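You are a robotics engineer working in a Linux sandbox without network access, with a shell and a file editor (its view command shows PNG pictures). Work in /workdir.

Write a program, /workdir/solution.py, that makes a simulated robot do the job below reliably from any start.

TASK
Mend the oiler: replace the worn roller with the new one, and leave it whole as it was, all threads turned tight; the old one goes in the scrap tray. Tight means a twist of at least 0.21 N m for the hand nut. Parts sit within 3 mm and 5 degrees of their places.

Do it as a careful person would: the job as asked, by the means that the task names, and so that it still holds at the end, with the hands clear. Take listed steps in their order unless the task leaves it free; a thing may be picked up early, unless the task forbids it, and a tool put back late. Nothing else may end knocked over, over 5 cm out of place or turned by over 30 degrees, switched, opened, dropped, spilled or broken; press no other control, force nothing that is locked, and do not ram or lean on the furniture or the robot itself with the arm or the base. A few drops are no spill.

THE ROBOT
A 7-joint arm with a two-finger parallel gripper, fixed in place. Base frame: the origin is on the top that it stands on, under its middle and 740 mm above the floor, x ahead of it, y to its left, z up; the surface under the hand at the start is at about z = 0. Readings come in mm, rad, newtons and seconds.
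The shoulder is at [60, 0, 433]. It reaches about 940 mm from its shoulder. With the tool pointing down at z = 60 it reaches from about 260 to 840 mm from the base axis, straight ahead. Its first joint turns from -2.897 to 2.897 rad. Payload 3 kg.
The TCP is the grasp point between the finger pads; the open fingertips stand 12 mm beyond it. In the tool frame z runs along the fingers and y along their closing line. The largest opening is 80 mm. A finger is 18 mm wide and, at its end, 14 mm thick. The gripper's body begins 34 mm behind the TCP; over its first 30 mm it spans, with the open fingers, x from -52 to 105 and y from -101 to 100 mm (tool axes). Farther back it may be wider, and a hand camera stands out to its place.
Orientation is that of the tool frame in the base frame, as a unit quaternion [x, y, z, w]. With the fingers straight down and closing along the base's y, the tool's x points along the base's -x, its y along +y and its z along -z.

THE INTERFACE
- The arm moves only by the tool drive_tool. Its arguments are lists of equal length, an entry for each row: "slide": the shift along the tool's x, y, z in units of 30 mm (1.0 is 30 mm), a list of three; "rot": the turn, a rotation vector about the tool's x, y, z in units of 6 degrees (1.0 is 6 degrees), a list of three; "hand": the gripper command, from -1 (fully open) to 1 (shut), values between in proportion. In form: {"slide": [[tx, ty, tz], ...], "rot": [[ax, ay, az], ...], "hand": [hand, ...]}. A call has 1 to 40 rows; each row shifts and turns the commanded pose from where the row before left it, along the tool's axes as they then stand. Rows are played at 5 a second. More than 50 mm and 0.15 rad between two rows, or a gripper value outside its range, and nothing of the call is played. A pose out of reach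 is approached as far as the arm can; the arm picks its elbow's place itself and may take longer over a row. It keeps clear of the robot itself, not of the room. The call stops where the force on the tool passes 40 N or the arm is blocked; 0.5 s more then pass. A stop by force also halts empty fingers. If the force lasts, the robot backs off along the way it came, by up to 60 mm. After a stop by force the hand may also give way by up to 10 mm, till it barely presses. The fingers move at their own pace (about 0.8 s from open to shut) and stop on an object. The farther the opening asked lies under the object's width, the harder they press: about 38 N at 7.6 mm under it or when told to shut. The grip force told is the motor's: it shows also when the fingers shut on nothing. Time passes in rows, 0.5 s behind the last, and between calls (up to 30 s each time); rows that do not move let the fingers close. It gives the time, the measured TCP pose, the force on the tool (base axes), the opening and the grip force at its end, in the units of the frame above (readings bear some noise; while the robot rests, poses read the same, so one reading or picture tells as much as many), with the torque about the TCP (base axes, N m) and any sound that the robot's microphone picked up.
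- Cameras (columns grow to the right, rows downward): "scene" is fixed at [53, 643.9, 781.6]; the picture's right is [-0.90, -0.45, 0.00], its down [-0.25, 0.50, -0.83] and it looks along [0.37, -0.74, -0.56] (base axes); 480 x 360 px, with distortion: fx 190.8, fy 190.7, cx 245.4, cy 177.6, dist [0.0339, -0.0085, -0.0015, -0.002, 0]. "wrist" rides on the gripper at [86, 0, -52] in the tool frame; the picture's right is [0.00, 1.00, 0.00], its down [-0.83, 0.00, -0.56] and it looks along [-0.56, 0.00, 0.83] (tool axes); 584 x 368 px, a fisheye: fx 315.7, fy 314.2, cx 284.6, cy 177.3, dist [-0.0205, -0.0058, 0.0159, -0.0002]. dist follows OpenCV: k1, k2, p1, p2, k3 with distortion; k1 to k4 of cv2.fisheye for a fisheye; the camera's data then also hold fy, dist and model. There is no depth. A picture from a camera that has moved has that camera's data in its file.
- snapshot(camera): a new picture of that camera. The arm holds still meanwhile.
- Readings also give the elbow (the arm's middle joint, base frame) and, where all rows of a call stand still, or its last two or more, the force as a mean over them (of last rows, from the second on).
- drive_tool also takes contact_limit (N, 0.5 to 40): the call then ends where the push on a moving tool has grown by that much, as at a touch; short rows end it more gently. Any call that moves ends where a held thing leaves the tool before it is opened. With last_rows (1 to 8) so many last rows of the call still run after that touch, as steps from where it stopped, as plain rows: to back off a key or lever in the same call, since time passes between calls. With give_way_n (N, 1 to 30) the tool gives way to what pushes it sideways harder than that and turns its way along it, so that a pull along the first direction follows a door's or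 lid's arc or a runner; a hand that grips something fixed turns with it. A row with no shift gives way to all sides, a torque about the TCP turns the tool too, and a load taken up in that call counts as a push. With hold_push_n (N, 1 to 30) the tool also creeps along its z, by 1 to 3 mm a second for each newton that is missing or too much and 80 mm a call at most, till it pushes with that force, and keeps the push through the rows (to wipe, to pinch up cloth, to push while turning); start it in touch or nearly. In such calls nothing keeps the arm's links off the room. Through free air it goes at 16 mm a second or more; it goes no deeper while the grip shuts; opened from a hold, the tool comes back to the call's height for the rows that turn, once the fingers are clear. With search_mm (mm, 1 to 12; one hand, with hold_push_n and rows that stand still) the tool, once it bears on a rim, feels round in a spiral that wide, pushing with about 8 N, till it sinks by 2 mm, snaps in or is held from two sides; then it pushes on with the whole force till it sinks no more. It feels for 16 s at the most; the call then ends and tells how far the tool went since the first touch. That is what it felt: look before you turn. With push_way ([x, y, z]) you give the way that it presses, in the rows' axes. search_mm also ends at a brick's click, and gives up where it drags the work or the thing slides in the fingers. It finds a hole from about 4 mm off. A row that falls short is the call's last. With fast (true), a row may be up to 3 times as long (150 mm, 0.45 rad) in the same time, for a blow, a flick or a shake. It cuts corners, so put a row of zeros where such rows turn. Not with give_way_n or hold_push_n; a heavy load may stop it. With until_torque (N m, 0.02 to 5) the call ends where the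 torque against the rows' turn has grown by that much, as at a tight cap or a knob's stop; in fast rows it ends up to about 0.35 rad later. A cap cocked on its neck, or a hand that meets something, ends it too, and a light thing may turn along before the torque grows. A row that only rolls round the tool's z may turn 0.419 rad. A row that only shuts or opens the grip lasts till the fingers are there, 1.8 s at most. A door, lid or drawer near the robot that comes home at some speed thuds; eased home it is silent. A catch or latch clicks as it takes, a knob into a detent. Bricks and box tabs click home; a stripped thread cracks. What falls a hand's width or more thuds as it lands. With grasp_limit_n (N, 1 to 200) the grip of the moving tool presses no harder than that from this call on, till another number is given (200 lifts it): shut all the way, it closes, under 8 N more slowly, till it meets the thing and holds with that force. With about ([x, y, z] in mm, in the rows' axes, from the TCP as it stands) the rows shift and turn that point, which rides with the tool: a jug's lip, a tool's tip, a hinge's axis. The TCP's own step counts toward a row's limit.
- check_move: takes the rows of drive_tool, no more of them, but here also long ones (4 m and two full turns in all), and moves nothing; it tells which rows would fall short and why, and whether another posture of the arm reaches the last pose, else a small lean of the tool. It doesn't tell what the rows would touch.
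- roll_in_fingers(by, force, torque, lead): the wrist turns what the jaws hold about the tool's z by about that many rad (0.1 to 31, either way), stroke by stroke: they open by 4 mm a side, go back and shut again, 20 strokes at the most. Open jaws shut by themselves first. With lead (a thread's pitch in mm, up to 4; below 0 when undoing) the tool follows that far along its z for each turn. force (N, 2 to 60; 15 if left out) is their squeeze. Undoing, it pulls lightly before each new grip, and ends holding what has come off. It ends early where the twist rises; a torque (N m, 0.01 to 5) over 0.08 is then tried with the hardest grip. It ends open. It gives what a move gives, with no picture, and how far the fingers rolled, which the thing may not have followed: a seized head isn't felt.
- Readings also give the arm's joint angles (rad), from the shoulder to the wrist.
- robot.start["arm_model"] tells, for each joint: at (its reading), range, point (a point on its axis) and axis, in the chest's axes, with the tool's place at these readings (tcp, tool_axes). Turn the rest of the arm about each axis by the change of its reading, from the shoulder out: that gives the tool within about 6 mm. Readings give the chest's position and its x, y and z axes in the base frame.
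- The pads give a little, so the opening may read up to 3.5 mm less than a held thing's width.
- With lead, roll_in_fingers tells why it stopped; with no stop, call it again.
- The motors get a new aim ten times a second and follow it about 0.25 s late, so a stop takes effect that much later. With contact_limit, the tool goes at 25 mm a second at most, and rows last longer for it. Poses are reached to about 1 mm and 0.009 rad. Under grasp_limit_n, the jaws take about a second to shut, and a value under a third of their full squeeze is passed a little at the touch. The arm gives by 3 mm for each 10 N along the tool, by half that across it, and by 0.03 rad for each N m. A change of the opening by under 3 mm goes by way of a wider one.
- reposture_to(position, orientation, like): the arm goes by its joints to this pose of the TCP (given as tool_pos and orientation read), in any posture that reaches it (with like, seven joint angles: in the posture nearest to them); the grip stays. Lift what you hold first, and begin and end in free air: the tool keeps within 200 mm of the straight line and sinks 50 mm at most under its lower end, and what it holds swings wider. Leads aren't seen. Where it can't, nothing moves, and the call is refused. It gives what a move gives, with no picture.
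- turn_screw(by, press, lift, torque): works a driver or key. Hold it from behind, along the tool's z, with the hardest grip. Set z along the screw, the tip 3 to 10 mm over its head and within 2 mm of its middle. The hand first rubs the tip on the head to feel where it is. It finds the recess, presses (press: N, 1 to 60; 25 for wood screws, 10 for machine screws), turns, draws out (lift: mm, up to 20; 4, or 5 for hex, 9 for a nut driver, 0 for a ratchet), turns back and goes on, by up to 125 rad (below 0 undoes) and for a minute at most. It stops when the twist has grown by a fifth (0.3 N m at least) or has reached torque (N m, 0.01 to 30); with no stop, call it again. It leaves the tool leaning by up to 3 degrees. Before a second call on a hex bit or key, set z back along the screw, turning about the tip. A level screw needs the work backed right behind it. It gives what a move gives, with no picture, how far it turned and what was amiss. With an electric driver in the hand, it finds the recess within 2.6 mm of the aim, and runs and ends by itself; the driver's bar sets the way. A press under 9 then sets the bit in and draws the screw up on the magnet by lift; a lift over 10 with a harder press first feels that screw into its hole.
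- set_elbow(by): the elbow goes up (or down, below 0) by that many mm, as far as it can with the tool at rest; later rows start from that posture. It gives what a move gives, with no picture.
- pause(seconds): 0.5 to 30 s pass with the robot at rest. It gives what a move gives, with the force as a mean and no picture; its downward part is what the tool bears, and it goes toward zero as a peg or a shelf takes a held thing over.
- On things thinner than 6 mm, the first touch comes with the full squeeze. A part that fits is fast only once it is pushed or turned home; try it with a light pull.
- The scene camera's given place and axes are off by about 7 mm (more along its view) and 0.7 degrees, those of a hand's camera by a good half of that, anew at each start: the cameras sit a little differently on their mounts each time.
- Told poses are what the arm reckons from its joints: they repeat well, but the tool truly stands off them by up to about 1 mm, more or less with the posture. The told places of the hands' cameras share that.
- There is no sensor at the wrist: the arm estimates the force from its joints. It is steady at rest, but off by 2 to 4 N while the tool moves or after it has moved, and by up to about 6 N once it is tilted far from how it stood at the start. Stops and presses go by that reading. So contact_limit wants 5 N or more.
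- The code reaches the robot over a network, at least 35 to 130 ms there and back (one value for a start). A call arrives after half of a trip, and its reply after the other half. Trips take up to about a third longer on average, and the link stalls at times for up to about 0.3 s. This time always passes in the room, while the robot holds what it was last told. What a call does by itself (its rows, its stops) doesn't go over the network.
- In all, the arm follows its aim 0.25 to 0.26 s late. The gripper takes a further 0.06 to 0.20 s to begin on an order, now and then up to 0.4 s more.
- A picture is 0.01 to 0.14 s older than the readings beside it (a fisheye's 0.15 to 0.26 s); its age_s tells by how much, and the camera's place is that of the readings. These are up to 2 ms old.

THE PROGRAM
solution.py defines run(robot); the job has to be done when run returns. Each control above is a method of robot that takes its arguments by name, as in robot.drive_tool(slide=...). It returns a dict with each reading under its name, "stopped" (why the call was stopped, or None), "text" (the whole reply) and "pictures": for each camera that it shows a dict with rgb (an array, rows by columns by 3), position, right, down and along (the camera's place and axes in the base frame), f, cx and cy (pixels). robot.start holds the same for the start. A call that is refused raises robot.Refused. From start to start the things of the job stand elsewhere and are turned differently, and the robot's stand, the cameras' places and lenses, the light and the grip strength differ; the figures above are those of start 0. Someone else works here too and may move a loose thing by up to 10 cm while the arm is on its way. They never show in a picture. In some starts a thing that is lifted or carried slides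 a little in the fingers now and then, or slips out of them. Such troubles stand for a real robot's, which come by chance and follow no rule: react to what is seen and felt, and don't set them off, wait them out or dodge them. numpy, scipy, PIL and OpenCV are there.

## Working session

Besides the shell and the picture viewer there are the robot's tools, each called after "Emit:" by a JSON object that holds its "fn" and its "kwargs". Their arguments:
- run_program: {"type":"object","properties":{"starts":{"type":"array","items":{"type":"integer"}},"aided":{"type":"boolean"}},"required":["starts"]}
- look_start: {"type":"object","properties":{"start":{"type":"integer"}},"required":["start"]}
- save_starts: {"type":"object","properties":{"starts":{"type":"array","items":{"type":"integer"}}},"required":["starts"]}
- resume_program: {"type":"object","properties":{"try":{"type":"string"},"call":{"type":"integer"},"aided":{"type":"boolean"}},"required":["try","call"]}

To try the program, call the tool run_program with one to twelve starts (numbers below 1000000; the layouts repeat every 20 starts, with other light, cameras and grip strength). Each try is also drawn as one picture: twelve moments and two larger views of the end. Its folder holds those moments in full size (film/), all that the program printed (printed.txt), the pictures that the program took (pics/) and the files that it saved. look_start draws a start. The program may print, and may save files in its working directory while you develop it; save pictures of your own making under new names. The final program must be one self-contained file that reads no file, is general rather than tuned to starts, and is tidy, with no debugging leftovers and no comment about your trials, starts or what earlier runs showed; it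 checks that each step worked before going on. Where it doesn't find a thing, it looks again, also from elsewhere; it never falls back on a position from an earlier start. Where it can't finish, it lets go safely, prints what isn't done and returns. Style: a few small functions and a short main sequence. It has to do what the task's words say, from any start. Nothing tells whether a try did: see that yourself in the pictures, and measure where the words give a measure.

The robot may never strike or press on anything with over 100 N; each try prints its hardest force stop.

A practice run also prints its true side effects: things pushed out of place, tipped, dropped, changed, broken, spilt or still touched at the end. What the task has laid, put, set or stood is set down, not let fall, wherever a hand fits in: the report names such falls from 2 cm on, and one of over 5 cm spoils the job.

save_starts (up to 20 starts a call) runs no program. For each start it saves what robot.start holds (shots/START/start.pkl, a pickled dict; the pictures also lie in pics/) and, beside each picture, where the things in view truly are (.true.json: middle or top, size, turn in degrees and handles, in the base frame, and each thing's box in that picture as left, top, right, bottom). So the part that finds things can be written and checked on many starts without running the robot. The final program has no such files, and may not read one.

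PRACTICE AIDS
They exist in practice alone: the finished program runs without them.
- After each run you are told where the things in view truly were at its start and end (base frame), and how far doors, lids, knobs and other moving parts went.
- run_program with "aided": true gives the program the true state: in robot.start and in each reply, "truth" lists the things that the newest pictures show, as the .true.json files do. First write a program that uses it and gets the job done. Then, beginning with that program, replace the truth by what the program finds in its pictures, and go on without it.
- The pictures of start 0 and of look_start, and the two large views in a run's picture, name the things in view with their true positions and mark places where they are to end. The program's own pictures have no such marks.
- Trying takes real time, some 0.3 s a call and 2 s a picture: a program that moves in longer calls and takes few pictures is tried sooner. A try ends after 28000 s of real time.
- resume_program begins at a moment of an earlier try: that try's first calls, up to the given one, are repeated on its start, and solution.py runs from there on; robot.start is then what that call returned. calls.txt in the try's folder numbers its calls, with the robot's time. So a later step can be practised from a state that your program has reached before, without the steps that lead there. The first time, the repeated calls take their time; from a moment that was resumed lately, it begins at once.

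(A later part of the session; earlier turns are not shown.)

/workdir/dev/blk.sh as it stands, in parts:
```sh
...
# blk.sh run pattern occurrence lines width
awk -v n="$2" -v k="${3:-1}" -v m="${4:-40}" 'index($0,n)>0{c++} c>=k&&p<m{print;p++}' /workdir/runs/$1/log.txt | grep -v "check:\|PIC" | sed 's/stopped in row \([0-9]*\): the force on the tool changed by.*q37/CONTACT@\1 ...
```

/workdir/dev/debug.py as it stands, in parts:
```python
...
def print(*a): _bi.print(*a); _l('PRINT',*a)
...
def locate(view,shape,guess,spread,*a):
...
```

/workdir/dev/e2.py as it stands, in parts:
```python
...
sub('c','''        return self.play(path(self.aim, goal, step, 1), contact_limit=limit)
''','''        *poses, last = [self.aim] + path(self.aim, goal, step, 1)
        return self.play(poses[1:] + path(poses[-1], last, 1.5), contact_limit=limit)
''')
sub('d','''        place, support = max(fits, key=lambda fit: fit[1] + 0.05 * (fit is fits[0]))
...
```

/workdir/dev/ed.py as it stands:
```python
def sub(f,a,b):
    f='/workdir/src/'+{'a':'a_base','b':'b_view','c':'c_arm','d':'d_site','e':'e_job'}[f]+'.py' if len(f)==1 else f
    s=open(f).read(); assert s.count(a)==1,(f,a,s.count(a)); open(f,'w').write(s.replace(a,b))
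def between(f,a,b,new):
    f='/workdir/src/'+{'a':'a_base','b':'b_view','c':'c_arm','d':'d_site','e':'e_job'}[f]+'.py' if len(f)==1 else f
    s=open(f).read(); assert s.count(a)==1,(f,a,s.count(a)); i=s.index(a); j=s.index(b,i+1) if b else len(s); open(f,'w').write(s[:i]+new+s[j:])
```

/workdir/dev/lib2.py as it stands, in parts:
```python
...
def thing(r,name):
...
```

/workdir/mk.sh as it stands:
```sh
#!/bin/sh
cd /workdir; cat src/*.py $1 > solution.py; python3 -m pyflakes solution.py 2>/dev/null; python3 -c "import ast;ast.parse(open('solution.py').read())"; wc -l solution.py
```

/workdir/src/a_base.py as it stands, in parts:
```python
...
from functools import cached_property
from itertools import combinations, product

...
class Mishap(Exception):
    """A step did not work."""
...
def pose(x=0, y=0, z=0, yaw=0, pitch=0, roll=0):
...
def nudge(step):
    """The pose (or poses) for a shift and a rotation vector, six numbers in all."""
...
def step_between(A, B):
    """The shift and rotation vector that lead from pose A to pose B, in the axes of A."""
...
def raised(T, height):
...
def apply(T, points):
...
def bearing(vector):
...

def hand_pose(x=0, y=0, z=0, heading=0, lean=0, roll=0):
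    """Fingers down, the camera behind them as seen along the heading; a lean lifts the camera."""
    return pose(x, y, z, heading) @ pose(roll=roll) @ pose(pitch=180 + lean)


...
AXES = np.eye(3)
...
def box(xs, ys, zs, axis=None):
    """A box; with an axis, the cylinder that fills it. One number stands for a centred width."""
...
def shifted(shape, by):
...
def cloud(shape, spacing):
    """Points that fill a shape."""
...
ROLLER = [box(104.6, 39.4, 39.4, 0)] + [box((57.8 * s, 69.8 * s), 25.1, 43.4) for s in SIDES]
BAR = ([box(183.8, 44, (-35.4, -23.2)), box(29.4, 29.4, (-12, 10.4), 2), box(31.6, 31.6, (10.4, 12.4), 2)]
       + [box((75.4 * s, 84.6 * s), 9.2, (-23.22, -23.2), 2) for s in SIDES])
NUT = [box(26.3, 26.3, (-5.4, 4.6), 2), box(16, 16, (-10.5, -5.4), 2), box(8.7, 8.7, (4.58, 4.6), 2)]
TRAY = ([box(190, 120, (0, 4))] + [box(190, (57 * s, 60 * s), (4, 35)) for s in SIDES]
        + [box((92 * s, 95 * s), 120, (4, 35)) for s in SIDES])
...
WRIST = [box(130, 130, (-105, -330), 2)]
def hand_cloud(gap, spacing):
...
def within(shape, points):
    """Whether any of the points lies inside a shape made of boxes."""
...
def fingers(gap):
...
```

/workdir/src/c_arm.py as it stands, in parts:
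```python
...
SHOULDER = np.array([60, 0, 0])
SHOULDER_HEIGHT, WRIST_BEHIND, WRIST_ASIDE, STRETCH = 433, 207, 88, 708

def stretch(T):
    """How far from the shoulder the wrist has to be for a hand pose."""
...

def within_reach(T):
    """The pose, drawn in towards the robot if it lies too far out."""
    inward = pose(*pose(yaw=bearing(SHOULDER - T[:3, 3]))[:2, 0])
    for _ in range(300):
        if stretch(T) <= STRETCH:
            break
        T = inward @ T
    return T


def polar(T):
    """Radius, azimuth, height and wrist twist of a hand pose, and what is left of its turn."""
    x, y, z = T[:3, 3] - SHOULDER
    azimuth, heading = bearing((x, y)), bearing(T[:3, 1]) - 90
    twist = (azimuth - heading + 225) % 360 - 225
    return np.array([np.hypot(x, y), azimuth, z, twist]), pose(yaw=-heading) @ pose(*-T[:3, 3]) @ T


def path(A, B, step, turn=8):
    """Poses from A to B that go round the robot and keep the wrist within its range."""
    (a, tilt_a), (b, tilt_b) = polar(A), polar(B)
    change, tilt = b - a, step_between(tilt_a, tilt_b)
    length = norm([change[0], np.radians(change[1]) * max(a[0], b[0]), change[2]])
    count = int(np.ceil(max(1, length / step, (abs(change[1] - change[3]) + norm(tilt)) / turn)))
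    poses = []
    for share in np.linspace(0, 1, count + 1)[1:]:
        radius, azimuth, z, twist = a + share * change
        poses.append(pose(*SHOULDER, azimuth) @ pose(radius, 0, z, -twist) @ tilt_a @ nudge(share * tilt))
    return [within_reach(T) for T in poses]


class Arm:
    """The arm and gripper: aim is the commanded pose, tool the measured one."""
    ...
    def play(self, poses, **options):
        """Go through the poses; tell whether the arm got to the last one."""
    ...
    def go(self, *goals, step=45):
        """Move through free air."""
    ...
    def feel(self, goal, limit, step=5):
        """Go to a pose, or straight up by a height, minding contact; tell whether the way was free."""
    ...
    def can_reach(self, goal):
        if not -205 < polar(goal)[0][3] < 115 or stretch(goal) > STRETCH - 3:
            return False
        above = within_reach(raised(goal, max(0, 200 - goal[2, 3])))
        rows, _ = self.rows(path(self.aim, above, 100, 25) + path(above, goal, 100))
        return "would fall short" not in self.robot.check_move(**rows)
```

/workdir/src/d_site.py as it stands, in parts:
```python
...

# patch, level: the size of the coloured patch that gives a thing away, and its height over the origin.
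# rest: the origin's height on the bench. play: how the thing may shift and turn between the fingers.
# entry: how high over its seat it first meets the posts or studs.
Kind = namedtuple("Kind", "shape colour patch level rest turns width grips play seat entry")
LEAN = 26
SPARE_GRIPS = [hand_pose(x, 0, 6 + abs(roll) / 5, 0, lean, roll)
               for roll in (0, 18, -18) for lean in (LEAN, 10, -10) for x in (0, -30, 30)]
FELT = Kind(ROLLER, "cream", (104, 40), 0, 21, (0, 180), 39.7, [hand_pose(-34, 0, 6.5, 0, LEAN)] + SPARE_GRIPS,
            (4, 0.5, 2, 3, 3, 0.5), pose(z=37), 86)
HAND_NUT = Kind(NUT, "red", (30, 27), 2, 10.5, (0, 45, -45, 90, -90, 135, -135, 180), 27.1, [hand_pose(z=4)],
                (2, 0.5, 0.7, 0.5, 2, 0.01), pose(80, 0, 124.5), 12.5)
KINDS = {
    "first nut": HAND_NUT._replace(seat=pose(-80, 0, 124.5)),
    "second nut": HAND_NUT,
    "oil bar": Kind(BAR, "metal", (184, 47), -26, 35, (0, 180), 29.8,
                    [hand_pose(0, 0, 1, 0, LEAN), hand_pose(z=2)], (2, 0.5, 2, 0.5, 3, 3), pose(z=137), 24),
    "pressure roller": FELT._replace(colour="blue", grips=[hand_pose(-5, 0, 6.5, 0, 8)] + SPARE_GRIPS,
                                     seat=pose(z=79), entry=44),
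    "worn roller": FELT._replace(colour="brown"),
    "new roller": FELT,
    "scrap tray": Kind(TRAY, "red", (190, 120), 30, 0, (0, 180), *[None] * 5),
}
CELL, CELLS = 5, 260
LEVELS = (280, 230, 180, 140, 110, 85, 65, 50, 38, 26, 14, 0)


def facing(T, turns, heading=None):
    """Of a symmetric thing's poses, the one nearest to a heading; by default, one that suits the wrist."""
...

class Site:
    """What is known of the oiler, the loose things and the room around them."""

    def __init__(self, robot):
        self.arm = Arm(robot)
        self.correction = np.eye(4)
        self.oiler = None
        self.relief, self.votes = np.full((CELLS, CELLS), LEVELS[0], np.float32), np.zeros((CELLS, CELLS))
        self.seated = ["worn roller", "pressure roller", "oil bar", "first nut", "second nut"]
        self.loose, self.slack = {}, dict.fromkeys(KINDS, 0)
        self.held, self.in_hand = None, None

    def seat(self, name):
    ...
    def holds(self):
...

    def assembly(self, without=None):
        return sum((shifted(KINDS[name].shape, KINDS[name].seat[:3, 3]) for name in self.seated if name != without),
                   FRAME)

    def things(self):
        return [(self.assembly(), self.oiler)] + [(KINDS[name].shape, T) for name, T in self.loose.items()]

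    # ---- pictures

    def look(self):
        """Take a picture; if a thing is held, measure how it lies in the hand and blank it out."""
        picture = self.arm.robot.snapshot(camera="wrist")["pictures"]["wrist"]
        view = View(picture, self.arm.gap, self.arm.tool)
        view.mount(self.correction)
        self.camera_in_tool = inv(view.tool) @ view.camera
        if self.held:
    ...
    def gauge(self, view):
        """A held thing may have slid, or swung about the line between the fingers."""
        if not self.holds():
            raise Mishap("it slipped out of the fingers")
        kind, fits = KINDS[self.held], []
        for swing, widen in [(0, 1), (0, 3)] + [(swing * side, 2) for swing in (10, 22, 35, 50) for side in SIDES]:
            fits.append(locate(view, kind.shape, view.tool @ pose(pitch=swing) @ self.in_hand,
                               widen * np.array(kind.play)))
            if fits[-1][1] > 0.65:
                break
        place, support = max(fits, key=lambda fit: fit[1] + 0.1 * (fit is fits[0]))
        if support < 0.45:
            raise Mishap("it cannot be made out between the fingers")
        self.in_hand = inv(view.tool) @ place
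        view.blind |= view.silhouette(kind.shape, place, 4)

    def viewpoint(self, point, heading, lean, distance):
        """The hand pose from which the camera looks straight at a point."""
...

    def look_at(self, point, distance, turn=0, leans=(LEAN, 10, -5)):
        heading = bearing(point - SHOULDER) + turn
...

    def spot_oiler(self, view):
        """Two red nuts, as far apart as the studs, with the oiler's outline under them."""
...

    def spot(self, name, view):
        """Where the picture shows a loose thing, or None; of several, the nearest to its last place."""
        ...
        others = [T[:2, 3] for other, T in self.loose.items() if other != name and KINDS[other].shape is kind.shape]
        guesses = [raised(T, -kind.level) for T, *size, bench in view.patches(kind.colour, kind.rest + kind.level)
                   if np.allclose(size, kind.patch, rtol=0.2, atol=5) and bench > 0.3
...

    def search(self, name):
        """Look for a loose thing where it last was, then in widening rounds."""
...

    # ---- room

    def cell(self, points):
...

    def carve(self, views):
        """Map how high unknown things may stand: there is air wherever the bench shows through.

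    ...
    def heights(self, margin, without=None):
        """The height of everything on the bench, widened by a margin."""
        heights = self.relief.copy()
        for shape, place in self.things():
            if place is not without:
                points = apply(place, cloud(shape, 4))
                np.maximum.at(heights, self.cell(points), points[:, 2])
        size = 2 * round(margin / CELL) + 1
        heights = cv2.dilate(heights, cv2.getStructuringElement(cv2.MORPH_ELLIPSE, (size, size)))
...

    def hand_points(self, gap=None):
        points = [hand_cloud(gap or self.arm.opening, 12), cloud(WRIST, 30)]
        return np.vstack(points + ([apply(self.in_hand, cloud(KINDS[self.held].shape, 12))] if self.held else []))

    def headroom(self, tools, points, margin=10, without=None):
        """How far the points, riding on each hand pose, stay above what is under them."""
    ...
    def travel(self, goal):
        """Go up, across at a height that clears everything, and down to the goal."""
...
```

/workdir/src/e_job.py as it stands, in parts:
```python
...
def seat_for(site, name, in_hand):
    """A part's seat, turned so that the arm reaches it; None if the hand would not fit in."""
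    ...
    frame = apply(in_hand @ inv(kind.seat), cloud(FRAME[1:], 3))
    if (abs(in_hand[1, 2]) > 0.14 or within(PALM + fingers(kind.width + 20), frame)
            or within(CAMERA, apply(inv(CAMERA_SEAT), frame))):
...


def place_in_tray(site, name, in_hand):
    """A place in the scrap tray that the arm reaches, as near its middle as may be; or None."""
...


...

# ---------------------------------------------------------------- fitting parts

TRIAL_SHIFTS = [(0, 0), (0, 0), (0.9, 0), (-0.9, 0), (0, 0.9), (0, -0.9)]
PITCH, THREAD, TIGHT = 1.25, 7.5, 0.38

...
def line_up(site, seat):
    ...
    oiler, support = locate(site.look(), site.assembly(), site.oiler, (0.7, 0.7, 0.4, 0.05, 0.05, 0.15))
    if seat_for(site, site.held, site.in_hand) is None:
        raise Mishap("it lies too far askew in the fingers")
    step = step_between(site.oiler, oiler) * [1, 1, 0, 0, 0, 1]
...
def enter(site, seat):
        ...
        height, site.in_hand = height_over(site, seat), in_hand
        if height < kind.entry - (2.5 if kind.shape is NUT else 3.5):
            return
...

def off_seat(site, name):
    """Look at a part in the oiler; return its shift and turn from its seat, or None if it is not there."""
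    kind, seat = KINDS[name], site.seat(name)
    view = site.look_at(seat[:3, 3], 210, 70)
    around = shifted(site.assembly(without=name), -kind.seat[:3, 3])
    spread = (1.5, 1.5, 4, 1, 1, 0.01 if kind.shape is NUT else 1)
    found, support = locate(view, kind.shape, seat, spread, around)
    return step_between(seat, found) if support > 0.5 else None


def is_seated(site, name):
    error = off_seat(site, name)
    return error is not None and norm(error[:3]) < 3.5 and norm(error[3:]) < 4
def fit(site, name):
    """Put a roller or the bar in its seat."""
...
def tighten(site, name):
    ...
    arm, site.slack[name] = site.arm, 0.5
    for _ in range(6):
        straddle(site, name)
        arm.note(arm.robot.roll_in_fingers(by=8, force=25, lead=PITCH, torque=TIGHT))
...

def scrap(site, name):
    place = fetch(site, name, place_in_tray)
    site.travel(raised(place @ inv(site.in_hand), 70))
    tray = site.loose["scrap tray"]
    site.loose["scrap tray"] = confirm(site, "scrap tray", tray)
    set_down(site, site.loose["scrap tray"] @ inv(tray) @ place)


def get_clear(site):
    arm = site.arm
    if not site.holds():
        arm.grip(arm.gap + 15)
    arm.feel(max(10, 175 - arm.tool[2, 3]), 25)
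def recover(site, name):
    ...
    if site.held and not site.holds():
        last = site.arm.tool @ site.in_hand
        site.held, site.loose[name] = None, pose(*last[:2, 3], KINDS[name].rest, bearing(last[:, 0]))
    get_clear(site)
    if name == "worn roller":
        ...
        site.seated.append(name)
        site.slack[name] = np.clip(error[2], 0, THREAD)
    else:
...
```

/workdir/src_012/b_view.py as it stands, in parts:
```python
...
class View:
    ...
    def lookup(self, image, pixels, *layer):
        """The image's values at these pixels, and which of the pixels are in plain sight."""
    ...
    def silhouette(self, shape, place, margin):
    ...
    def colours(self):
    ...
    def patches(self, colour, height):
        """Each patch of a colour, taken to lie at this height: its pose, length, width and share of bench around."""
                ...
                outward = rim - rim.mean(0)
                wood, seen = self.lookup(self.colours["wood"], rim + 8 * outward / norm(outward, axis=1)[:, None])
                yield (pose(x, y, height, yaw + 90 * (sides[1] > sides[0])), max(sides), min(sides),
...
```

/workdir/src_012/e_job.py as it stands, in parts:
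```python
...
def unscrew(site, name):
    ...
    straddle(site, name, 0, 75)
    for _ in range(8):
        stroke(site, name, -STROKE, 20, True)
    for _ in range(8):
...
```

```bash
cd /workdir && grep "roll_" runs/016_start*/log.txt | sed 's/runs.016_//; s/.log.txt//; s/n0 8 25 1.25 0.38//; s/q37 [^ ]* [^ ]*//; s/F \[[^]]*\]//' | cut -c1-170 | head -32; cat > dev/exp_reach.py <<'E'
def run(robot):
    import re,pickle
    arm=Arm(robot); arm.go(hand_pose(450,-100,420,0,0)); out=[]
    for z in (25,130,230,330):
        for lean in (-20,0,26,45):
            for h in (0,60,120,180,-60):
                a=hand_pose(520,0,z,h,lean); first=path(arm.aim,a,100,25)
                line=[hand_pose(x,0,z,h,lean) for x in range(400,140,-12)]
                rows,_=arm.rows(first+line); t=robot.check_move(**rows)
                t=t if isinstance(t,str) else t['text']
                m=re.search(r'row (\d+)',t) if 'would fall short' in t else None
                k=int(m.group(1))-len(first)-1 if m else None
                if k is not None and k>=0: print(z,lean,h,'x',line[k][0,3],'stretch',round(stretch(line[k])),re.search(r'\(row \d+: ([^;(]*)',t).group(1)[:40])
                else: print(z,lean,h,k,t[:60])
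E
./mk.sh dev/exp_reach.py
```

```text
start0: 692.4 #403 roll_  [511.9, -238.1, 129.4]  Tz 0.17 gap 42.9 0.1 the twist at the wrist rose to the torque asked for   ['fingers rolled: 4.084']
start0: 855.8 #490 roll_  [399.3, -124.4, 129.8]  Tz -0.07 gap 42.5 0.0 the twist at the wrist rose to the torque asked for   ['fingers rolled: 3.368']
start0: 938.8 #539 roll_  [399.5, -124.1, 129.6]  Tz 0.04 gap 41.8 0.1 the twist at the wrist rose to the torque asked for   ['fingers rolled: 0.017']
start11: 611.2 #366 roll_  [441.6, 95.6, 128.7]  Tz -0.19 gap 42.6 0.0 the twist at the wrist rose to the torque asked for   ['fingers rolled: 1.99']
start11: 779.6 #453 roll_  [328.9, -17.4, 129.4]  Tz -0.1 gap 42.5 0.1 the twist at the wrist rose to the torque asked for   ['fingers rolled: 3.857']
start12: 668.5 #379 roll_  [590.0, 299.8, 128.3]  Tz 0.1 gap 41.6 0.0 the twist at the wrist rose to the torque asked for   ['fingers rolled: 3.211']
start12: 834.9 #462 roll_  [479.6, 186.3, 130.9]  Tz 0.16 gap 42.8 0.0    ['fingers rolled: 7.994']
start12: 877.5 #468 roll_  [477.8, 190.6, 128.8]  Tz 0.07 gap 26.9 22.4 the force on the tool passed its limit at 40 N (the readings are from after the stop); the   ['fin
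start12: 921.8 #474 roll_  [476.7, 186.6, 129.1]  Tz 0.13 gap 42.6 0.0 the twist at the wrist rose to the torque asked for   ['fingers rolled: 3.386']
start15: 695.7 #388 roll_  [630.4, 194.0, 128.2]  Tz -0.02 gap 41.7 0.1 the twist at the wrist rose to the torque asked for   ['fingers rolled: 5.48']
start15: 851.1 #471 roll_  [470.6, 194.1, 127.6]  Tz 0.01 gap 42.9 0.0 the twist at the wrist rose to the torque asked for   ['fingers rolled: 2.042']
start16: 779.4 #448 roll_  [377.9, 512.6, 130.1]  Tz -0.03 gap 41.8 0.2 the twist at the wrist rose to the torque asked for   ['fingers rolled: 1.937']
start16: 952.0 #531 roll_  [265.0, 399.8, 130.0]  Tz 0.06 gap 42.5 0.0 the twist at the wrist rose to the torque asked for   ['fingers rolled: 4.014']
start19: 667.7 #341 roll_  [629.8, 246.0, 130.2]  Tz -0.14 gap 42.9 0.0    ['fingers rolled: 7.994']
start19: 726.2 #347 roll_  [630.3, 244.5, 129.7]  Tz -0.09 gap 41.8 0.0    ['fingers rolled: 7.994']
start19: 791.7 #353 roll_  [629.3, 245.6, 130.6]  Tz -0.14 gap 41.8 0.1    ['fingers rolled: 7.994']
start19: 829.2 #359 roll_  [630.7, 244.9, 129.5]  Tz -0.08 gap 42.5 0.0 the twist at the wrist rose to the torque asked for   ['fingers rolled: 2.286']
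start19: 922.9 #400 roll_  [629.9, 245.7, 130.2]  Tz -0.36 gap 42.5 0.2 the twist at the wrist rose to the torque asked for   ['fingers rolled: 5.585']
start19:1092.3 #483 roll_  [469.7, 244.9, 129.2]  Tz -0.24 gap 42.5 0.1 the twist at the wrist rose to the torque asked for   ['fingers rolled: 2.007']
start2: 632.0 #340 roll_  [583.7, 306.1, 129.1]  Tz -0.08 gap 42.6 0.0 the twist at the wrist rose to the torque asked for   ['fingers rolled: 3.63']
start2: 730.2 #377 roll_  [583.7, 307.3, 131.4]  Tz -0.14 gap 42.4 0.0    ['fingers rolled: 7.994']
start2: 770.1 #383 roll_  [583.3, 307.2, 129.6]  Tz -0.15 gap 42.6 0.1 the twist at the wrist rose to the torque asked for   ['fingers rolled: 4.102']
start2: 919.0 #466 roll_  [470.1, 194.4, 129.2]  Tz -0.22 gap 42.9 0.1 the twist at the wrist rose to the torque asked for   ['fingers rolled: 2.025']
start6: 605.7 #318 roll_  [581.0, 243.9, 127.7]  Tz -0.18 gap 41.6 0.1 the twist at the wrist rose to the torque asked for   ['fingers rolled: 1.937']
start6: 755.2 #375 roll_  [580.8, 243.7, 130.7]  Tz -0.11 gap 41.6 0.0    ['fingers rolled: 7.994']
start6: 778.1 #381 roll_  [580.7, 244.8, 129.3]  Tz -0.18 gap 42.6 0.1 the twist at the wrist rose to the torque asked for   ['fingers rolled: 0.192']
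start6: 883.4 #426 roll_  [580.4, 244.0, 129.4]  Tz -0.01 gap 42.2 0.0 the twist at the wrist rose to the torque asked for   ['fingers rolled: 3.526']
start6: 972.5 #471 roll_  [580.9, 244.2, 128.6]  Tz -0.21 gap 42.9 0.0 the twist at the wrist rose to the torque asked for   ['fingers rolled: 0.524']
start6:1087.5 #524 roll_  [580.2, 243.4, 128.3]  Tz -0.1 gap 42.9 0.0 the twist at the wrist rose to the torque asked for   ['fingers rolled: 3.438']
start6:1207.8 #573 roll_  [581.6, 243.3, 130.7]  Tz -0.17 gap 43.2 0.0    ['fingers rolled: 7.994']
start6:1253.8 #579 roll_  [580.5, 243.7, 129.2]  Tz -0.15 gap 42.9 0.1 the twist at the wrist rose to the torque asked for   ['fingers rolled: 4.102']
1093 solution.py
```

Emit:
{"fn": "run_program", "kwargs": {"starts": [0], "aided": true}}

```text
start 0: the program ran to its end; ended at 7 s after 81 calls; force stops 0; side effects: none; picture: runs/017_start0/film.png
truly, at the start (base frame, mm): new roller middle [508.0, -51.0, 21.0], turned 158.0 degrees; pressure roller middle [456.0, -180.0, 79.0], turned -45.0 degrees; oil bar middle [456.0, -180.0, 126.0], turned -45.0 degrees; hand nut middle [400.0, -124.0, 122.0], turned -45.0 degrees; hand nut middle [513.0, -237.0, 122.0], turned -45.0 degrees; worn roller middle [456.0, -180.0, 37.0], turned -45.0 degrees; scrap tray top [714.0, -311.0, 4.0], turned -48.0 degrees; pawl middle [275.0, -389.0, 14.0], turned -44.0 degrees
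truly, at the end (base frame, mm): new roller middle [508.0, -51.0, 21.0], turned 158.0 degrees; oil bar middle [456.0, -180.0, 126.0], turned -45.0 degrees; hand nut middle [400.0, -124.0, 122.0], turned -45.0 degrees; hand nut middle [513.0, -237.0, 122.0], turned -45.0 degrees; worn roller middle [456.0, -180.0, 37.0], turned -45.0 degrees; scrap tray top [714.0, -311.0, 4.0], turned -48.0 degrees
t's body
130 45 120 x 280.0 stretch 169 the arm would meet the robot's body
130 45 180 x 400.0 stretch 255 joint 5 at its end 
130 45 -60 x 196.0 stretch 204 the arm would meet the robot's body
230 -20 0 x 256.0 stretch 57 joint 4, 5 at its end 
230 -20 60 x 340.0 stretch 165 joint 4 at its end 
230 -20 120 x 268.0 stretch 166 joint 4 at its end 
230 -20 180 x 256.0 stretch 185 joint 4, 7 at its end 
230 -20 -60 x 352.0 stretch 177 joint 4 at its end 
230 0 0 x 316.0 stretch 168 joint 4 at its end 
230 0 60 x 316.0 stretch 168 joint 4 at its end 
230 0 120 x 316.0 stretch 168 joint 4 at its end 
230 0 180 x 340.0 stretch 192 joint 4, 7 at its end 
230 0 -60 x 316.0 stretch 168 joint 4 at its end 
230 26 0 x 208.0 stretch 161 joint 2, 4 at its end 
230 26 60 x 256.0 stretch 171 the arm would meet the robot's body
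230 26 120 x 340.0 stretch 162 joint 4 at its end 
230 26 180 x 316.0 stretch 103 the arm would meet the robot's body
230 26 -60 x 244.0 stretch 160 joint 4 at its end 
230 45 0 x 148.0 stretch 172 the arm would meet the robot's body
230 45 60 x 208.0 stretch 186 the arm would meet the robot's body
230 45 120 x 340.0 stretch 162 joint 4 at its end 
230 45 180 x 388.0 stretch 168 the arm would meet the robot's body
230 45 -60 x 184.0 stretch 167 the arm would meet the robot's body
330 -20 0 x 364.0 stretch 163 joint 4 at its end 
330 -20 60 x 316.0 stretch 164 joint 2, 4 at its end 
330 -20 120 x 220.0 stretch 164 joint 2, 4 at its end 
330 -20 180 x 208.0 stretch 183 the arm would meet the robot's body
330 -20 -60 x 328.0 stretch 174 the arm would meet the robot's body
330 0 0 x 280.0 stretch 168 joint 2, 4 at its end 
330 0 60 x 280.0 stretch 168 joint 2, 4 at its end 
330 0 120 x 280.0 stretch 168 joint 2, 4 at its end 
330 0 180 x 280.0 stretch 168 joint 2, 4 at its end 
330 0 -60 x 280.0 stretch 168 joint 2, 4 at its end 
330 26 0 x 220.0 stretch 210 the arm would meet the robot's body
330 26 60 x 232.0 stretch 185 the arm would meet the robot's body
330 26 120 x 328.0 stretch 166 the arm would meet the robot's body
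330 26 180 x 400.0 stretch 176 the arm would meet the robot's body
330 26 -60 x 232.0 stretch 185 the arm would meet the robot's body
330 45 0 x 160.0 stretch 212 the arm would meet the robot's body
330 45 60 x 208.0 stretch 208 joint 4 at its end 
330 45 120 x 352.0 stretch 170 the arm would meet the robot's body
330 45 180 x 328.0 stretch 62 joint 4, 5 at its end 
330 45 -60 x 196.0 stretch 199 the arm would meet the robot's body
```

```bash
cd /workdir && rm -rf src_016 && cp -r src src_016 && cd dev && cat > e3.py <<'E'
from ed import *
sub('a','''def hand_pose(''','''def footing(T):
    """The level pose on the bench under a thing, however it has tumbled."""
    return pose(*T[:2, 3], yaw=bearing(T[:, 0]) if abs(T[2, 0]) < 0.9 else bearing(T[:, 1]) - 90)


def tilt(T):
    return np.degrees(np.arccos(np.clip(T[2, 2], -1, 1)))


def withdrawn(T, height):
    """A hand pose drawn up by a height, in the plane between its fingers."""
    way = AXES[2] - T[2, 1] * T[:3, 1]
    return pose(*height * way / way[2]) @ T


def hand_pose(''')
sub('c','''WRIST_ASIDE, STRETCH = 433, 207, 88, 708''','''WRIST_ASIDE = 433, 207, 88
FOLDED, STRETCHED = 180, 708''')
between('c','def within_reach','def polar','''def within_reach(T):
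    """The pose, drawn in or out if it lies too far from the robot or too near."""
    outward = pose(yaw=bearing(T[:3, 3] - SHOULDER))[:2, 0]
    for _ in range(300):
        distance = stretch(T)
        if FOLDED <= distance <= STRETCHED:
            break
        T = pose(*outward * np.sign(FOLDED - distance)) @ T
    return T


''')
sub('c','''    (a, tilt_a), (b, tilt_b) = polar(A), polar(B)
    change, tilt = b - a, step_between(tilt_a, tilt_b)''','''    (a, slant_a), (b, slant_b) = polar(A), polar(B)
    change, swing = b - a, step_between(slant_a, slant_b)''')
sub('c','norm(tilt)) / turn','norm(swing)) / turn')
sub('c','@ tilt_a @ nudge(share * tilt)','@ slant_a @ nudge(share * swing)')
sub('c','''or stretch(goal) > STRETCH - 3:''','''or not FOLDED + 3 < stretch(goal) < STRETCHED - 3:''')
sub('c','''        *poses, last = [self.aim] + path(self.aim, goal, step, 1)
        return self.play(poses[1:] + path(poses[-1], last, 1.5), contact_limit=limit)
''','''        far = [T for T in path(self.aim, goal, step, 1) if norm((T - goal)[:3, 3]) > 7]
        return self.play(far + path([self.aim, *far][-1], goal, min(step, 2), 1), contact_limit=limit)
''')
between('d','# patch, level:','CELL, CELLS','''# patch, level: the size of the coloured patch that gives a thing away, and its height over the origin.
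# postures: the ways it can lie on the bench, upright first. turns: those that leave it looking the same.
# grips: the first suits the oiler. play: how the thing may shift and turn between the fingers.
# entry: how high over its seat it first meets the posts or studs.
Kind = namedtuple("Kind", "shape colour patch level postures turns width grips play seat entry")
LEAN = 26
SPARE_GRIPS = [hand_pose(x, lean=lean, roll=roll) @ pose(z=-6 - abs(roll) / 9)
               for roll in (0, 12, -12, 22, -22) for lean in (LEAN, 12, 0, -10) for x in (0, -22, 22, -40, 40)
               if abs(lean * roll) < 400]
FELT = Kind(ROLLER, "cream", (104, 40), 0, [pose(z=21)] + [pose(z=19.7, roll=roll) for roll in (72, 84, -84, -72)],
            (0, 180), 39.7, [hand_pose(-34, 0, 6.5, 0, LEAN)] + SPARE_GRIPS, (4, 0.5, 2, 3, 3, 0.5), pose(z=37), 86)
HAND_NUT = Kind(NUT, "red", (29, 24), 2,
                [pose(z=10.5), pose(z=4.6, roll=180)] + [pose(0, 0, 13.2, yaw, 90) for yaw in range(0, 360, 30)],
                (0, 45, -45, 90, -90, 135, -135, 180), 27.1, [hand_pose(z=5.5, lean=lean) for lean in (0, -25, 44)],
                (2, 0.5, 0.7, 0.5, 2, 0.01), pose(80, 0, 124.5), 12.5)
KINDS = {
    "first nut": HAND_NUT._replace(seat=pose(-80, 0, 124.5)),
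    "second nut": HAND_NUT,
    "oil bar": Kind(BAR, "metal", (184, 47), -26, [pose(z=35)], (0, 180), 29.8,
                    [hand_pose(0, 0, 1, 0, LEAN), hand_pose(z=2)], (2, 0.5, 2, 0.5, 3, 3), pose(z=137), 24),
    "pressure roller": FELT._replace(colour="blue", grips=[hand_pose(-5, 0, 6.5, 0, 8)] + SPARE_GRIPS,
                                     seat=pose(z=79), entry=44),
    "worn roller": FELT._replace(colour="brown"),
    "new roller": FELT,
    "scrap tray": Kind(TRAY, "red", (190, 120), 30, [pose()], (0, 180), *[None] * 5),
}
''')
sub('d','''class Site:''','''def rest(name):
    """The height of a thing's origin when it stands upright on the bench."""
    return KINDS[name].postures[0][2, 3]


def locate_lying(view, name, guess):
    """Locate a thing that lies on the bench much as guessed."""
    axes = abs(inv(guess) @ footing(guess))[:3, :3]
    spread = np.r_[axes @ (4, 4, 0.5), axes @ ((0.2, 0.2, 2) if tilt(guess) < 15 else (5, 0.2, 6))]
    return locate(view, KINDS[name].shape, guess, spread)


def find_posture(view, name, ground):
    """Of the ways that a thing can lie at a place, the one that fits the picture best, and its support."""
    fits = [locate_lying(view, name, ground @ posture) for posture in KINDS[name].postures]
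    return max(fits, key=lambda fit: fit[1] + 0.03 * (fit is fits[0]))


class Site:''')
sub('d','''        self.held, self.in_hand = None, None
''','''        self.held, self.in_hand, self.gauged = None, None, False
''')
sub('d','''        if support < 0.45:
            raise Mishap("it cannot be made out between the fingers")
        self.in_hand = inv(view.tool) @ place
        view.blind |= view.silhouette(kind.shape, place, 4)
''','''        self.gauged = support > 0.55
        if self.gauged:
            self.in_hand = inv(view.tool) @ place
        view.blind |= view.silhouette(kind.shape, view.tool @ self.in_hand, 4)
''')
between('d','    def look_at(','    def spot_oiler','''    def look_at(self, point, distance, turns=(0,), leans=(LEAN, 10, -5)):
        """Look from the first free viewpoint; turns count from the direction away from the robot."""
        for further, lean, turn in product((0, 100, 200), leans, turns):
            goal = self.viewpoint(point, bearing(point - SHOULDER) + turn, lean, distance + further)
            if self.headroom(goal, self.hand_points()) > 15 and self.arm.can_reach(goal):
                self.travel(goal)
                break
        return self.look()

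''')
between('d','        guesses = [raised(T, -kind.level)','    # ---- room','''        guesses = [footing(T) for T, *size, bench in view.patches(kind.colour, rest(name) + kind.level)
                   if np.allclose(size, kind.patch, rtol=0.22, atol=5) and bench > 0.3
                   and all(norm(T[:2, 3] - other) > 15 for other in others)]
        for guess in sorted(guesses, key=lambda T: norm(T[:2, 3] - last)):
            place, support = find_posture(view, name, facing(guess, kind.turns))
            if support > 0.5:
                return place
        return None

    def search(self, name):
        """Look for a loose thing where it last was, then in widening rounds; then look closely at how it lies."""
        last = self.loose.get(name, self.oiler)[:3, 3] * [1, 1, 0]
        rounds = [last + radius * pose(yaw=yaw)[:3, 0]
                  for radius, yaws in ((170, 90), (400, 45)) for yaw in range(0, 360, yaws)]
        for point, distance, turn in [(last, 260, 0), (last, 400, -80)] + [(point, 380, 0) for point in rounds]:
            place = self.spot(name, self.look_at(point, distance, (turn, 80)))
            if place is not None:
                self.loose[name] = place
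                view = self.look_at(place[:3, 3], 110 + KINDS[name].patch[0], (0, 70, -70, 140), (0, LEAN))
                closer, support = find_posture(view, name, footing(place))
                self.loose[name] = closer if support > 0.6 else place
                return
        raise Mishap(f"the {name} was not found")

''')
sub('d','''        points = [hand_cloud(gap or self.arm.opening, 12), cloud(WRIST, 30)]''','''        points = [hand_cloud(self.arm.opening if gap is None else gap, 12), cloud(WRIST, 30)]''')
sub('b','''self.lookup(self.colours["wood"], rim + 8 * outward / norm(outward, axis=1)[:, None])''','''self.lookup(self.colours["wood"] | self.colours["red"],
                                         rim + 8 * outward / norm(outward, axis=1)[:, None])''')
between('e','def place_in_tray','# ---------------------------------------------------------------- fitting parts','''def lowered(name, in_hand):
    """The hand's pose, seen from a place on the bench, that puts a thing there as upright as the bench allows."""
    kind, grip = KINDS[name], inv(in_hand)
    heading, roll, lean = Rotation.from_matrix(grip[:3, :3] * [-1, 1, -1]).as_euler("ZXY", degrees=True)
    pivot, hand = pose(x=grip[0, 3] if kind.shape is ROLLER else 0), hand_cloud(kind.width + 8, 60)
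    for share in np.linspace(1, 0, 100):
        tool = hand_pose(heading=heading, lean=share * lean, roll=share * roll)
        tool = pivot @ pose(*-(tool @ in_hand @ pivot)[:3, 3]) @ tool
        if apply(tool, hand)[:, 2].min() > -rest(name) - 3:
            break
    return tool


def place_in_tray(site, name, in_hand):
    """A place in the scrap tray that the arm reaches, as near its middle as may be; or None."""
    if abs(in_hand[1, 2]) > 0.3:
        return None
    places = (site.loose["scrap tray"] @ pose(x, y, 4 + rest(name), turn)
              for x, y in [(0, 0), (10, 0), (-10, 0), *product((16, -16), (9, -9))] for turn in (0, 180))
    return next((place for place in places if site.arm.can_reach(place @ lowered(name, in_hand))), None)


def place_on_bench(site, name, in_hand):
    """The handiest free place, away from the bench's edges and with room to take the thing up again; or None."""
    kind, grip, hand = KINDS[name], lowered(name, in_hand), hand_cloud(80, 25)
    points = np.vstack([cloud(kind.shape, 12) + [0, 0, 2], apply(grip, hand), apply(kind.grips[0], hand)])
    grid = np.array(list(product(range(-400, 401, 20), range(-400, 401, 20), [rest(name)], (0, 180))))
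    places = np.array([site.oiler @ pose(*numbers) for numbers in grid])
    spots = places[:, :2, 3]
    to_edge = CELL * cv2.distanceTransform(np.uint8(site.relief < LEVELS[0]), cv2.DIST_L2, 3)[site.cell(spots)]
    cost = (norm(grid[:, :2], axis=1) + grid[:, 3] / 2 + 1.5 * np.maximum(0, 260 - to_edge)
            + 3 * np.maximum(0, abs(norm(spots, axis=1) - 520) - 100) + 150 * (site.heights(75)[site.cell(spots)] > 0))
    for other, place in site.loose.items():
        cost += 2 * np.maximum(0, (200 if other == "new roller" else 110) - norm(spots - place[:2, 3], axis=1))
    free = (site.headroom(places, points, 20) > 0) & (norm(spots, axis=1) > 380)
    return next((place for place in places[free][np.argsort(cost[free])[:80]] if site.arm.can_reach(place @ grip)),
                None)


# ---------------------------------------------------------------- taking and putting down

def opening_for(name, tool):
    """How wide to open around a thing; a hand that leans sideways has less room over the bench."""
    return KINDS[name].width + 20 - 25 * abs(tool[2, 1])


def grips_with_room(site, name, place):
    """The thing's pose and the hand's for each grip that has room; for a tumbled thing, the most righting first."""
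    kind = KINDS[name]
    options = [(T, raised(footing(T), rest(name)) @ grip)
               for grip, T in product(kind.grips, [place @ pose(yaw=turn) for turn in kind.turns])]
    hand = np.vstack([site.hand_points(kind.width + 20), cloud(fingers(kind.width), 8)])
    room = site.headroom([[goal, withdrawn(goal, 70)] for _, goal in options], hand, 5, without=name).min(1)
    options = [option for option, spare in zip(options, room) if spare > 0]
    if tilt(place) > 15:
        options.sort(key=lambda option: tilt(lowered(name, in_hand := inv(option[1]) @ option[0]) @ in_hand) // 4)
    return options


def choose_grip(site, name, destination):
    """A thing's pose and the hand's on it, if possible such that it can go on to its destination; or None."""
    kind = KINDS[name]
    if name in site.seated:
        places = (site.seat(name) @ pose(yaw=turn) for turn in kind.turns)
        return next(((T, T @ kind.grips[0]) for T in places if site.arm.can_reach(T @ kind.grips[0])), None)
    reachable = list(islice((option for option in grips_with_room(site, name, site.loose[name])
                             if site.arm.can_reach(option[1])), 2 if tilt(site.loose[name]) < 15 else 1))
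    suited = (option for option in reachable if destination(site, name, inv(option[1]) @ option[0]) is not None)
    return next(chain(suited, reachable), None)


def shove(site, name):
    """Push a thing lengthwise with shut fingers to where the hand has room to grip it."""
    arm, kind, place = site.arm, KINDS[name], site.loose[name]
    body = cloud(kind.shape, 12)
    for distance, turn, heading in product((50, 100, 150), kind.turns, (90, -90, 0, 180)):
        ground = footing(place) @ pose(yaw=turn)
        moves = [ground @ pose(x) @ inv(ground) for x in range(0, distance + 26, 5)]
        start = ground @ hand_pose(body[:, 0].min() - 24, 0, 17, heading)
        if (site.headroom([move @ start for move in moves], site.hand_points(0), 5, without=name).min() > 0
                and site.headroom([move @ place for move in moves], body, 0, without=name).min() > -3
                and grips_with_room(site, name, moves[-4] @ place)
                and arm.can_reach(start) and arm.can_reach(moves[-1] @ start)):
            arm.grip(0)
            site.travel(raised(start, 45))
            if arm.feel(start, 10):
                arm.feel(moves[-1] @ start, 15)
                site.loose[name] = moves[-4] @ place
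            arm.feel(raised(moves[0] @ inv(moves[1]) @ arm.aim, 50), 15)
            return site.search(name)
    raise Mishap("there is no room for the hand")


def find_grip(site, name, destination):
    """Choose a grip; where there is no room, map the surroundings better, and then move the thing."""
    choice = choose_grip(site, name, destination)
    if choice is None and name in site.loose:
        point = site.loose[name][:3, 3]
        site.carve([site.look_at(point, 400, [turn], (-5, 10, LEAN)) for turn in range(170, -110, -45)])
        site.search(name)
        if choose_grip(site, name, destination) is None:
            shove(site, name)
        choice = choose_grip(site, name, destination)
    if choice is None:
        raise Mishap("the hand cannot get at it")
    return choice


def displacement(site, name, place):
    """Check in a fresh picture that a loose thing still lies there; return the small move that corrects its place."""
    found, support = locate_lying(site.look(), name, place)
    if support < 0.55 or norm(step_between(footing(place), footing(found))) > 14:
        raise Mishap(f"the {name} is not where it was")
    return footing(found) @ inv(footing(place))


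def release(site, height):
    arm = site.arm
    arm.grip(opening_for(site.held, arm.aim))
    site.held = None
    if not arm.feel(withdrawn(arm.aim, height), 15):
        raise Mishap("the hand did not come clear")


def lift(site, name, in_hand, height):
    """Shut the fingers on a thing, lift it, and see how it lies in them."""
    arm, start = site.arm, site.arm.aim
    arm.grip(0)
    if not -4 < arm.gap - KINDS[name].width < 2:
        raise Mishap("the fingers did not close on it alone")
    site.held, site.in_hand = name, in_hand
    if not arm.feel(height, 20) and site.holds():
        arm.feel(start, 10)
        release(site, height)
        raise Mishap("it did not come free")
    site.loose.pop(name, None)
    site.seated = [other for other in site.seated if other != name]
    site.look()


def take(site, name, destination):
    arm, entry = site.arm, KINDS[name].entry
    place, goal = find_grip(site, name, destination)
    hover = entry + 15 if name in site.seated else 70
    site.travel(withdrawn(goal, hover))
    arm.grip(opening_for(name, goal))
    if name in site.loose:
        place, goal = displacement(site, name, place) @ np.array([place, goal])
    arm.go(withdrawn(goal, hover - 5))
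    if not arm.feel(goal, 10):
        raise Mishap("the hand met something on its way down")
    lift(site, name, inv(arm.tool) @ place, entry + 6 if name in site.seated else 45)


def set_down(site, place):
    """Lower the held thing from above a place until it rests there, and let go."""
    arm, name = site.arm, site.held
    goal = place @ lowered(name, site.in_hand)
    arm.go(raised(goal, arm.aim[2, 3] - goal[2, 3] - 5), step=15)
    arm.feel(raised(goal, -1.5), 8)
    if not site.holds():
        raise Mishap("it slipped out of the fingers")
    if arm.tool[2, 3] > goal[2, 3] + 10:
        raise Mishap("something lies in the way")
    site.loose[name] = place
    release(site, 30)


def park(site):
    place = place_on_bench(site, site.held, site.in_hand)
    if place is None:
        raise Mishap("there is no free place on the bench")
    site.travel(raised(place @ lowered(site.held, site.in_hand), 55))
    site.look()
    set_down(site, place)


def fetch(site, name, destination):
    """Get a thing into the hand in a way that suits its destination, and return that place."""
    for _ in range(7):
        if not site.held:
            take(site, name, destination)
        place = destination(site, name, site.in_hand) if site.gauged else None
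        if place is not None:
            return place
        park(site)
        site.search(name)
    raise Mishap("no grip was found that suits")


''')
sub('a','from itertools import combinations, product','from itertools import chain, combinations, islice, product')
between('d','    def things(self):','    # ---- pictures','''    def things(self, without=None):
        return [(self.assembly(), self.oiler)] + [(KINDS[name].shape, T) for name, T in self.loose.items()
                                                  if name != without]

''')
sub('d','''        for shape, place in self.things():
            if place is not without:
                points = apply(place, cloud(shape, 4))
                np.maximum.at(heights, self.cell(points), points[:, 2])
''','''        for shape, place in self.things(without):
            points = apply(place, cloud(shape, 4))
            np.maximum.at(heights, self.cell(points), points[:, 2])
''')
sub('e','''    if seat_for(site, site.held, site.in_hand) is None:
        raise Mishap("it lies too far askew in the fingers")''','''    if not site.gauged or seat_for(site, site.held, site.in_hand) is None:
        raise Mishap("it no longer lies right in the fingers")''')
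sub('e','''    if (abs(in_hand[1, 2]) > 0.14 or within(''','''    if (abs(in_hand[1, 2]) > 0.14 or in_hand[2, 2] > -0.7 or within(''')
sub('e','''        if height < kind.entry - (2.5''','''        if site.gauged and height < kind.entry - (2.5''')
between('e','def off_seat','def is_seated','''def off_seat(site, name):
    """Look at a part in the oiler from the side; return its shift and turn from its seat, or None if not there."""
    kind, point = KINDS[name], site.seat(name)[:3, 3]
    side = bearing(facing(site.oiler, (90, -90))[:, 0]) - bearing(point - SHOULDER)
    view, others = site.look_at(point, 190, (side, side + 180), (-10, 5, LEAN)), site.assembly(without=name)
    seat = locate(view, others, site.oiler, (0.7, 0.7, 0.7, 0.05, 0.05, 0.15))[0] @ kind.seat
    spread = (0.4, 0.4, 4, 1, 1, 0.01) if kind.shape is NUT else (1, 1, 4, 1, 1.5, 1)
    found, support = locate(view, kind.shape, seat, spread, shifted(others, -kind.seat[:3, 3]))
    return step_between(seat, found) if support > 0.5 else None


''')
sub('e','TIGHT = 1.25, 7.5, 0.38','TIGHT = 1.25, 7.5, 0.44')
between('e','def scrap','def get_clear','''def scrap(site, name):
    if name in site.loose and within([box(190, 120, (0, 40))], apply(inv(site.loose["scrap tray"]) @ site.loose[name],
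                                                                    np.zeros((1, 3)))):
        return
    place = fetch(site, name, place_in_tray)
    site.travel(raised(place @ lowered(name, site.in_hand), 70))
    move = displacement(site, "scrap tray", site.loose["scrap tray"])
    site.loose["scrap tray"] = move @ site.loose["scrap tray"]
    set_down(site, move @ place)


''')
sub('e','''        last = site.arm.tool @ site.in_hand
        site.held, site.loose[name] = None, pose(*last[:2, 3], KINDS[name].rest, bearing(last[:, 0]))
''','''        site.held, site.loose[name] = None, raised(footing(site.arm.tool @ site.in_hand), rest(name))
''')
sub('e','np.clip(error[2], 0, THREAD)','np.clip(error[2] - 1, 0, THREAD)')
sub('e','''    for _ in range(6):
        try:''','''    for _ in range(8):
        try:''')
E
python3 e3.py && cd .. && ./mk.sh dev/debug.py && grep -n "\.rest\|confirm\|levelled" src/*.py
```

```text
1264 solution.py
```

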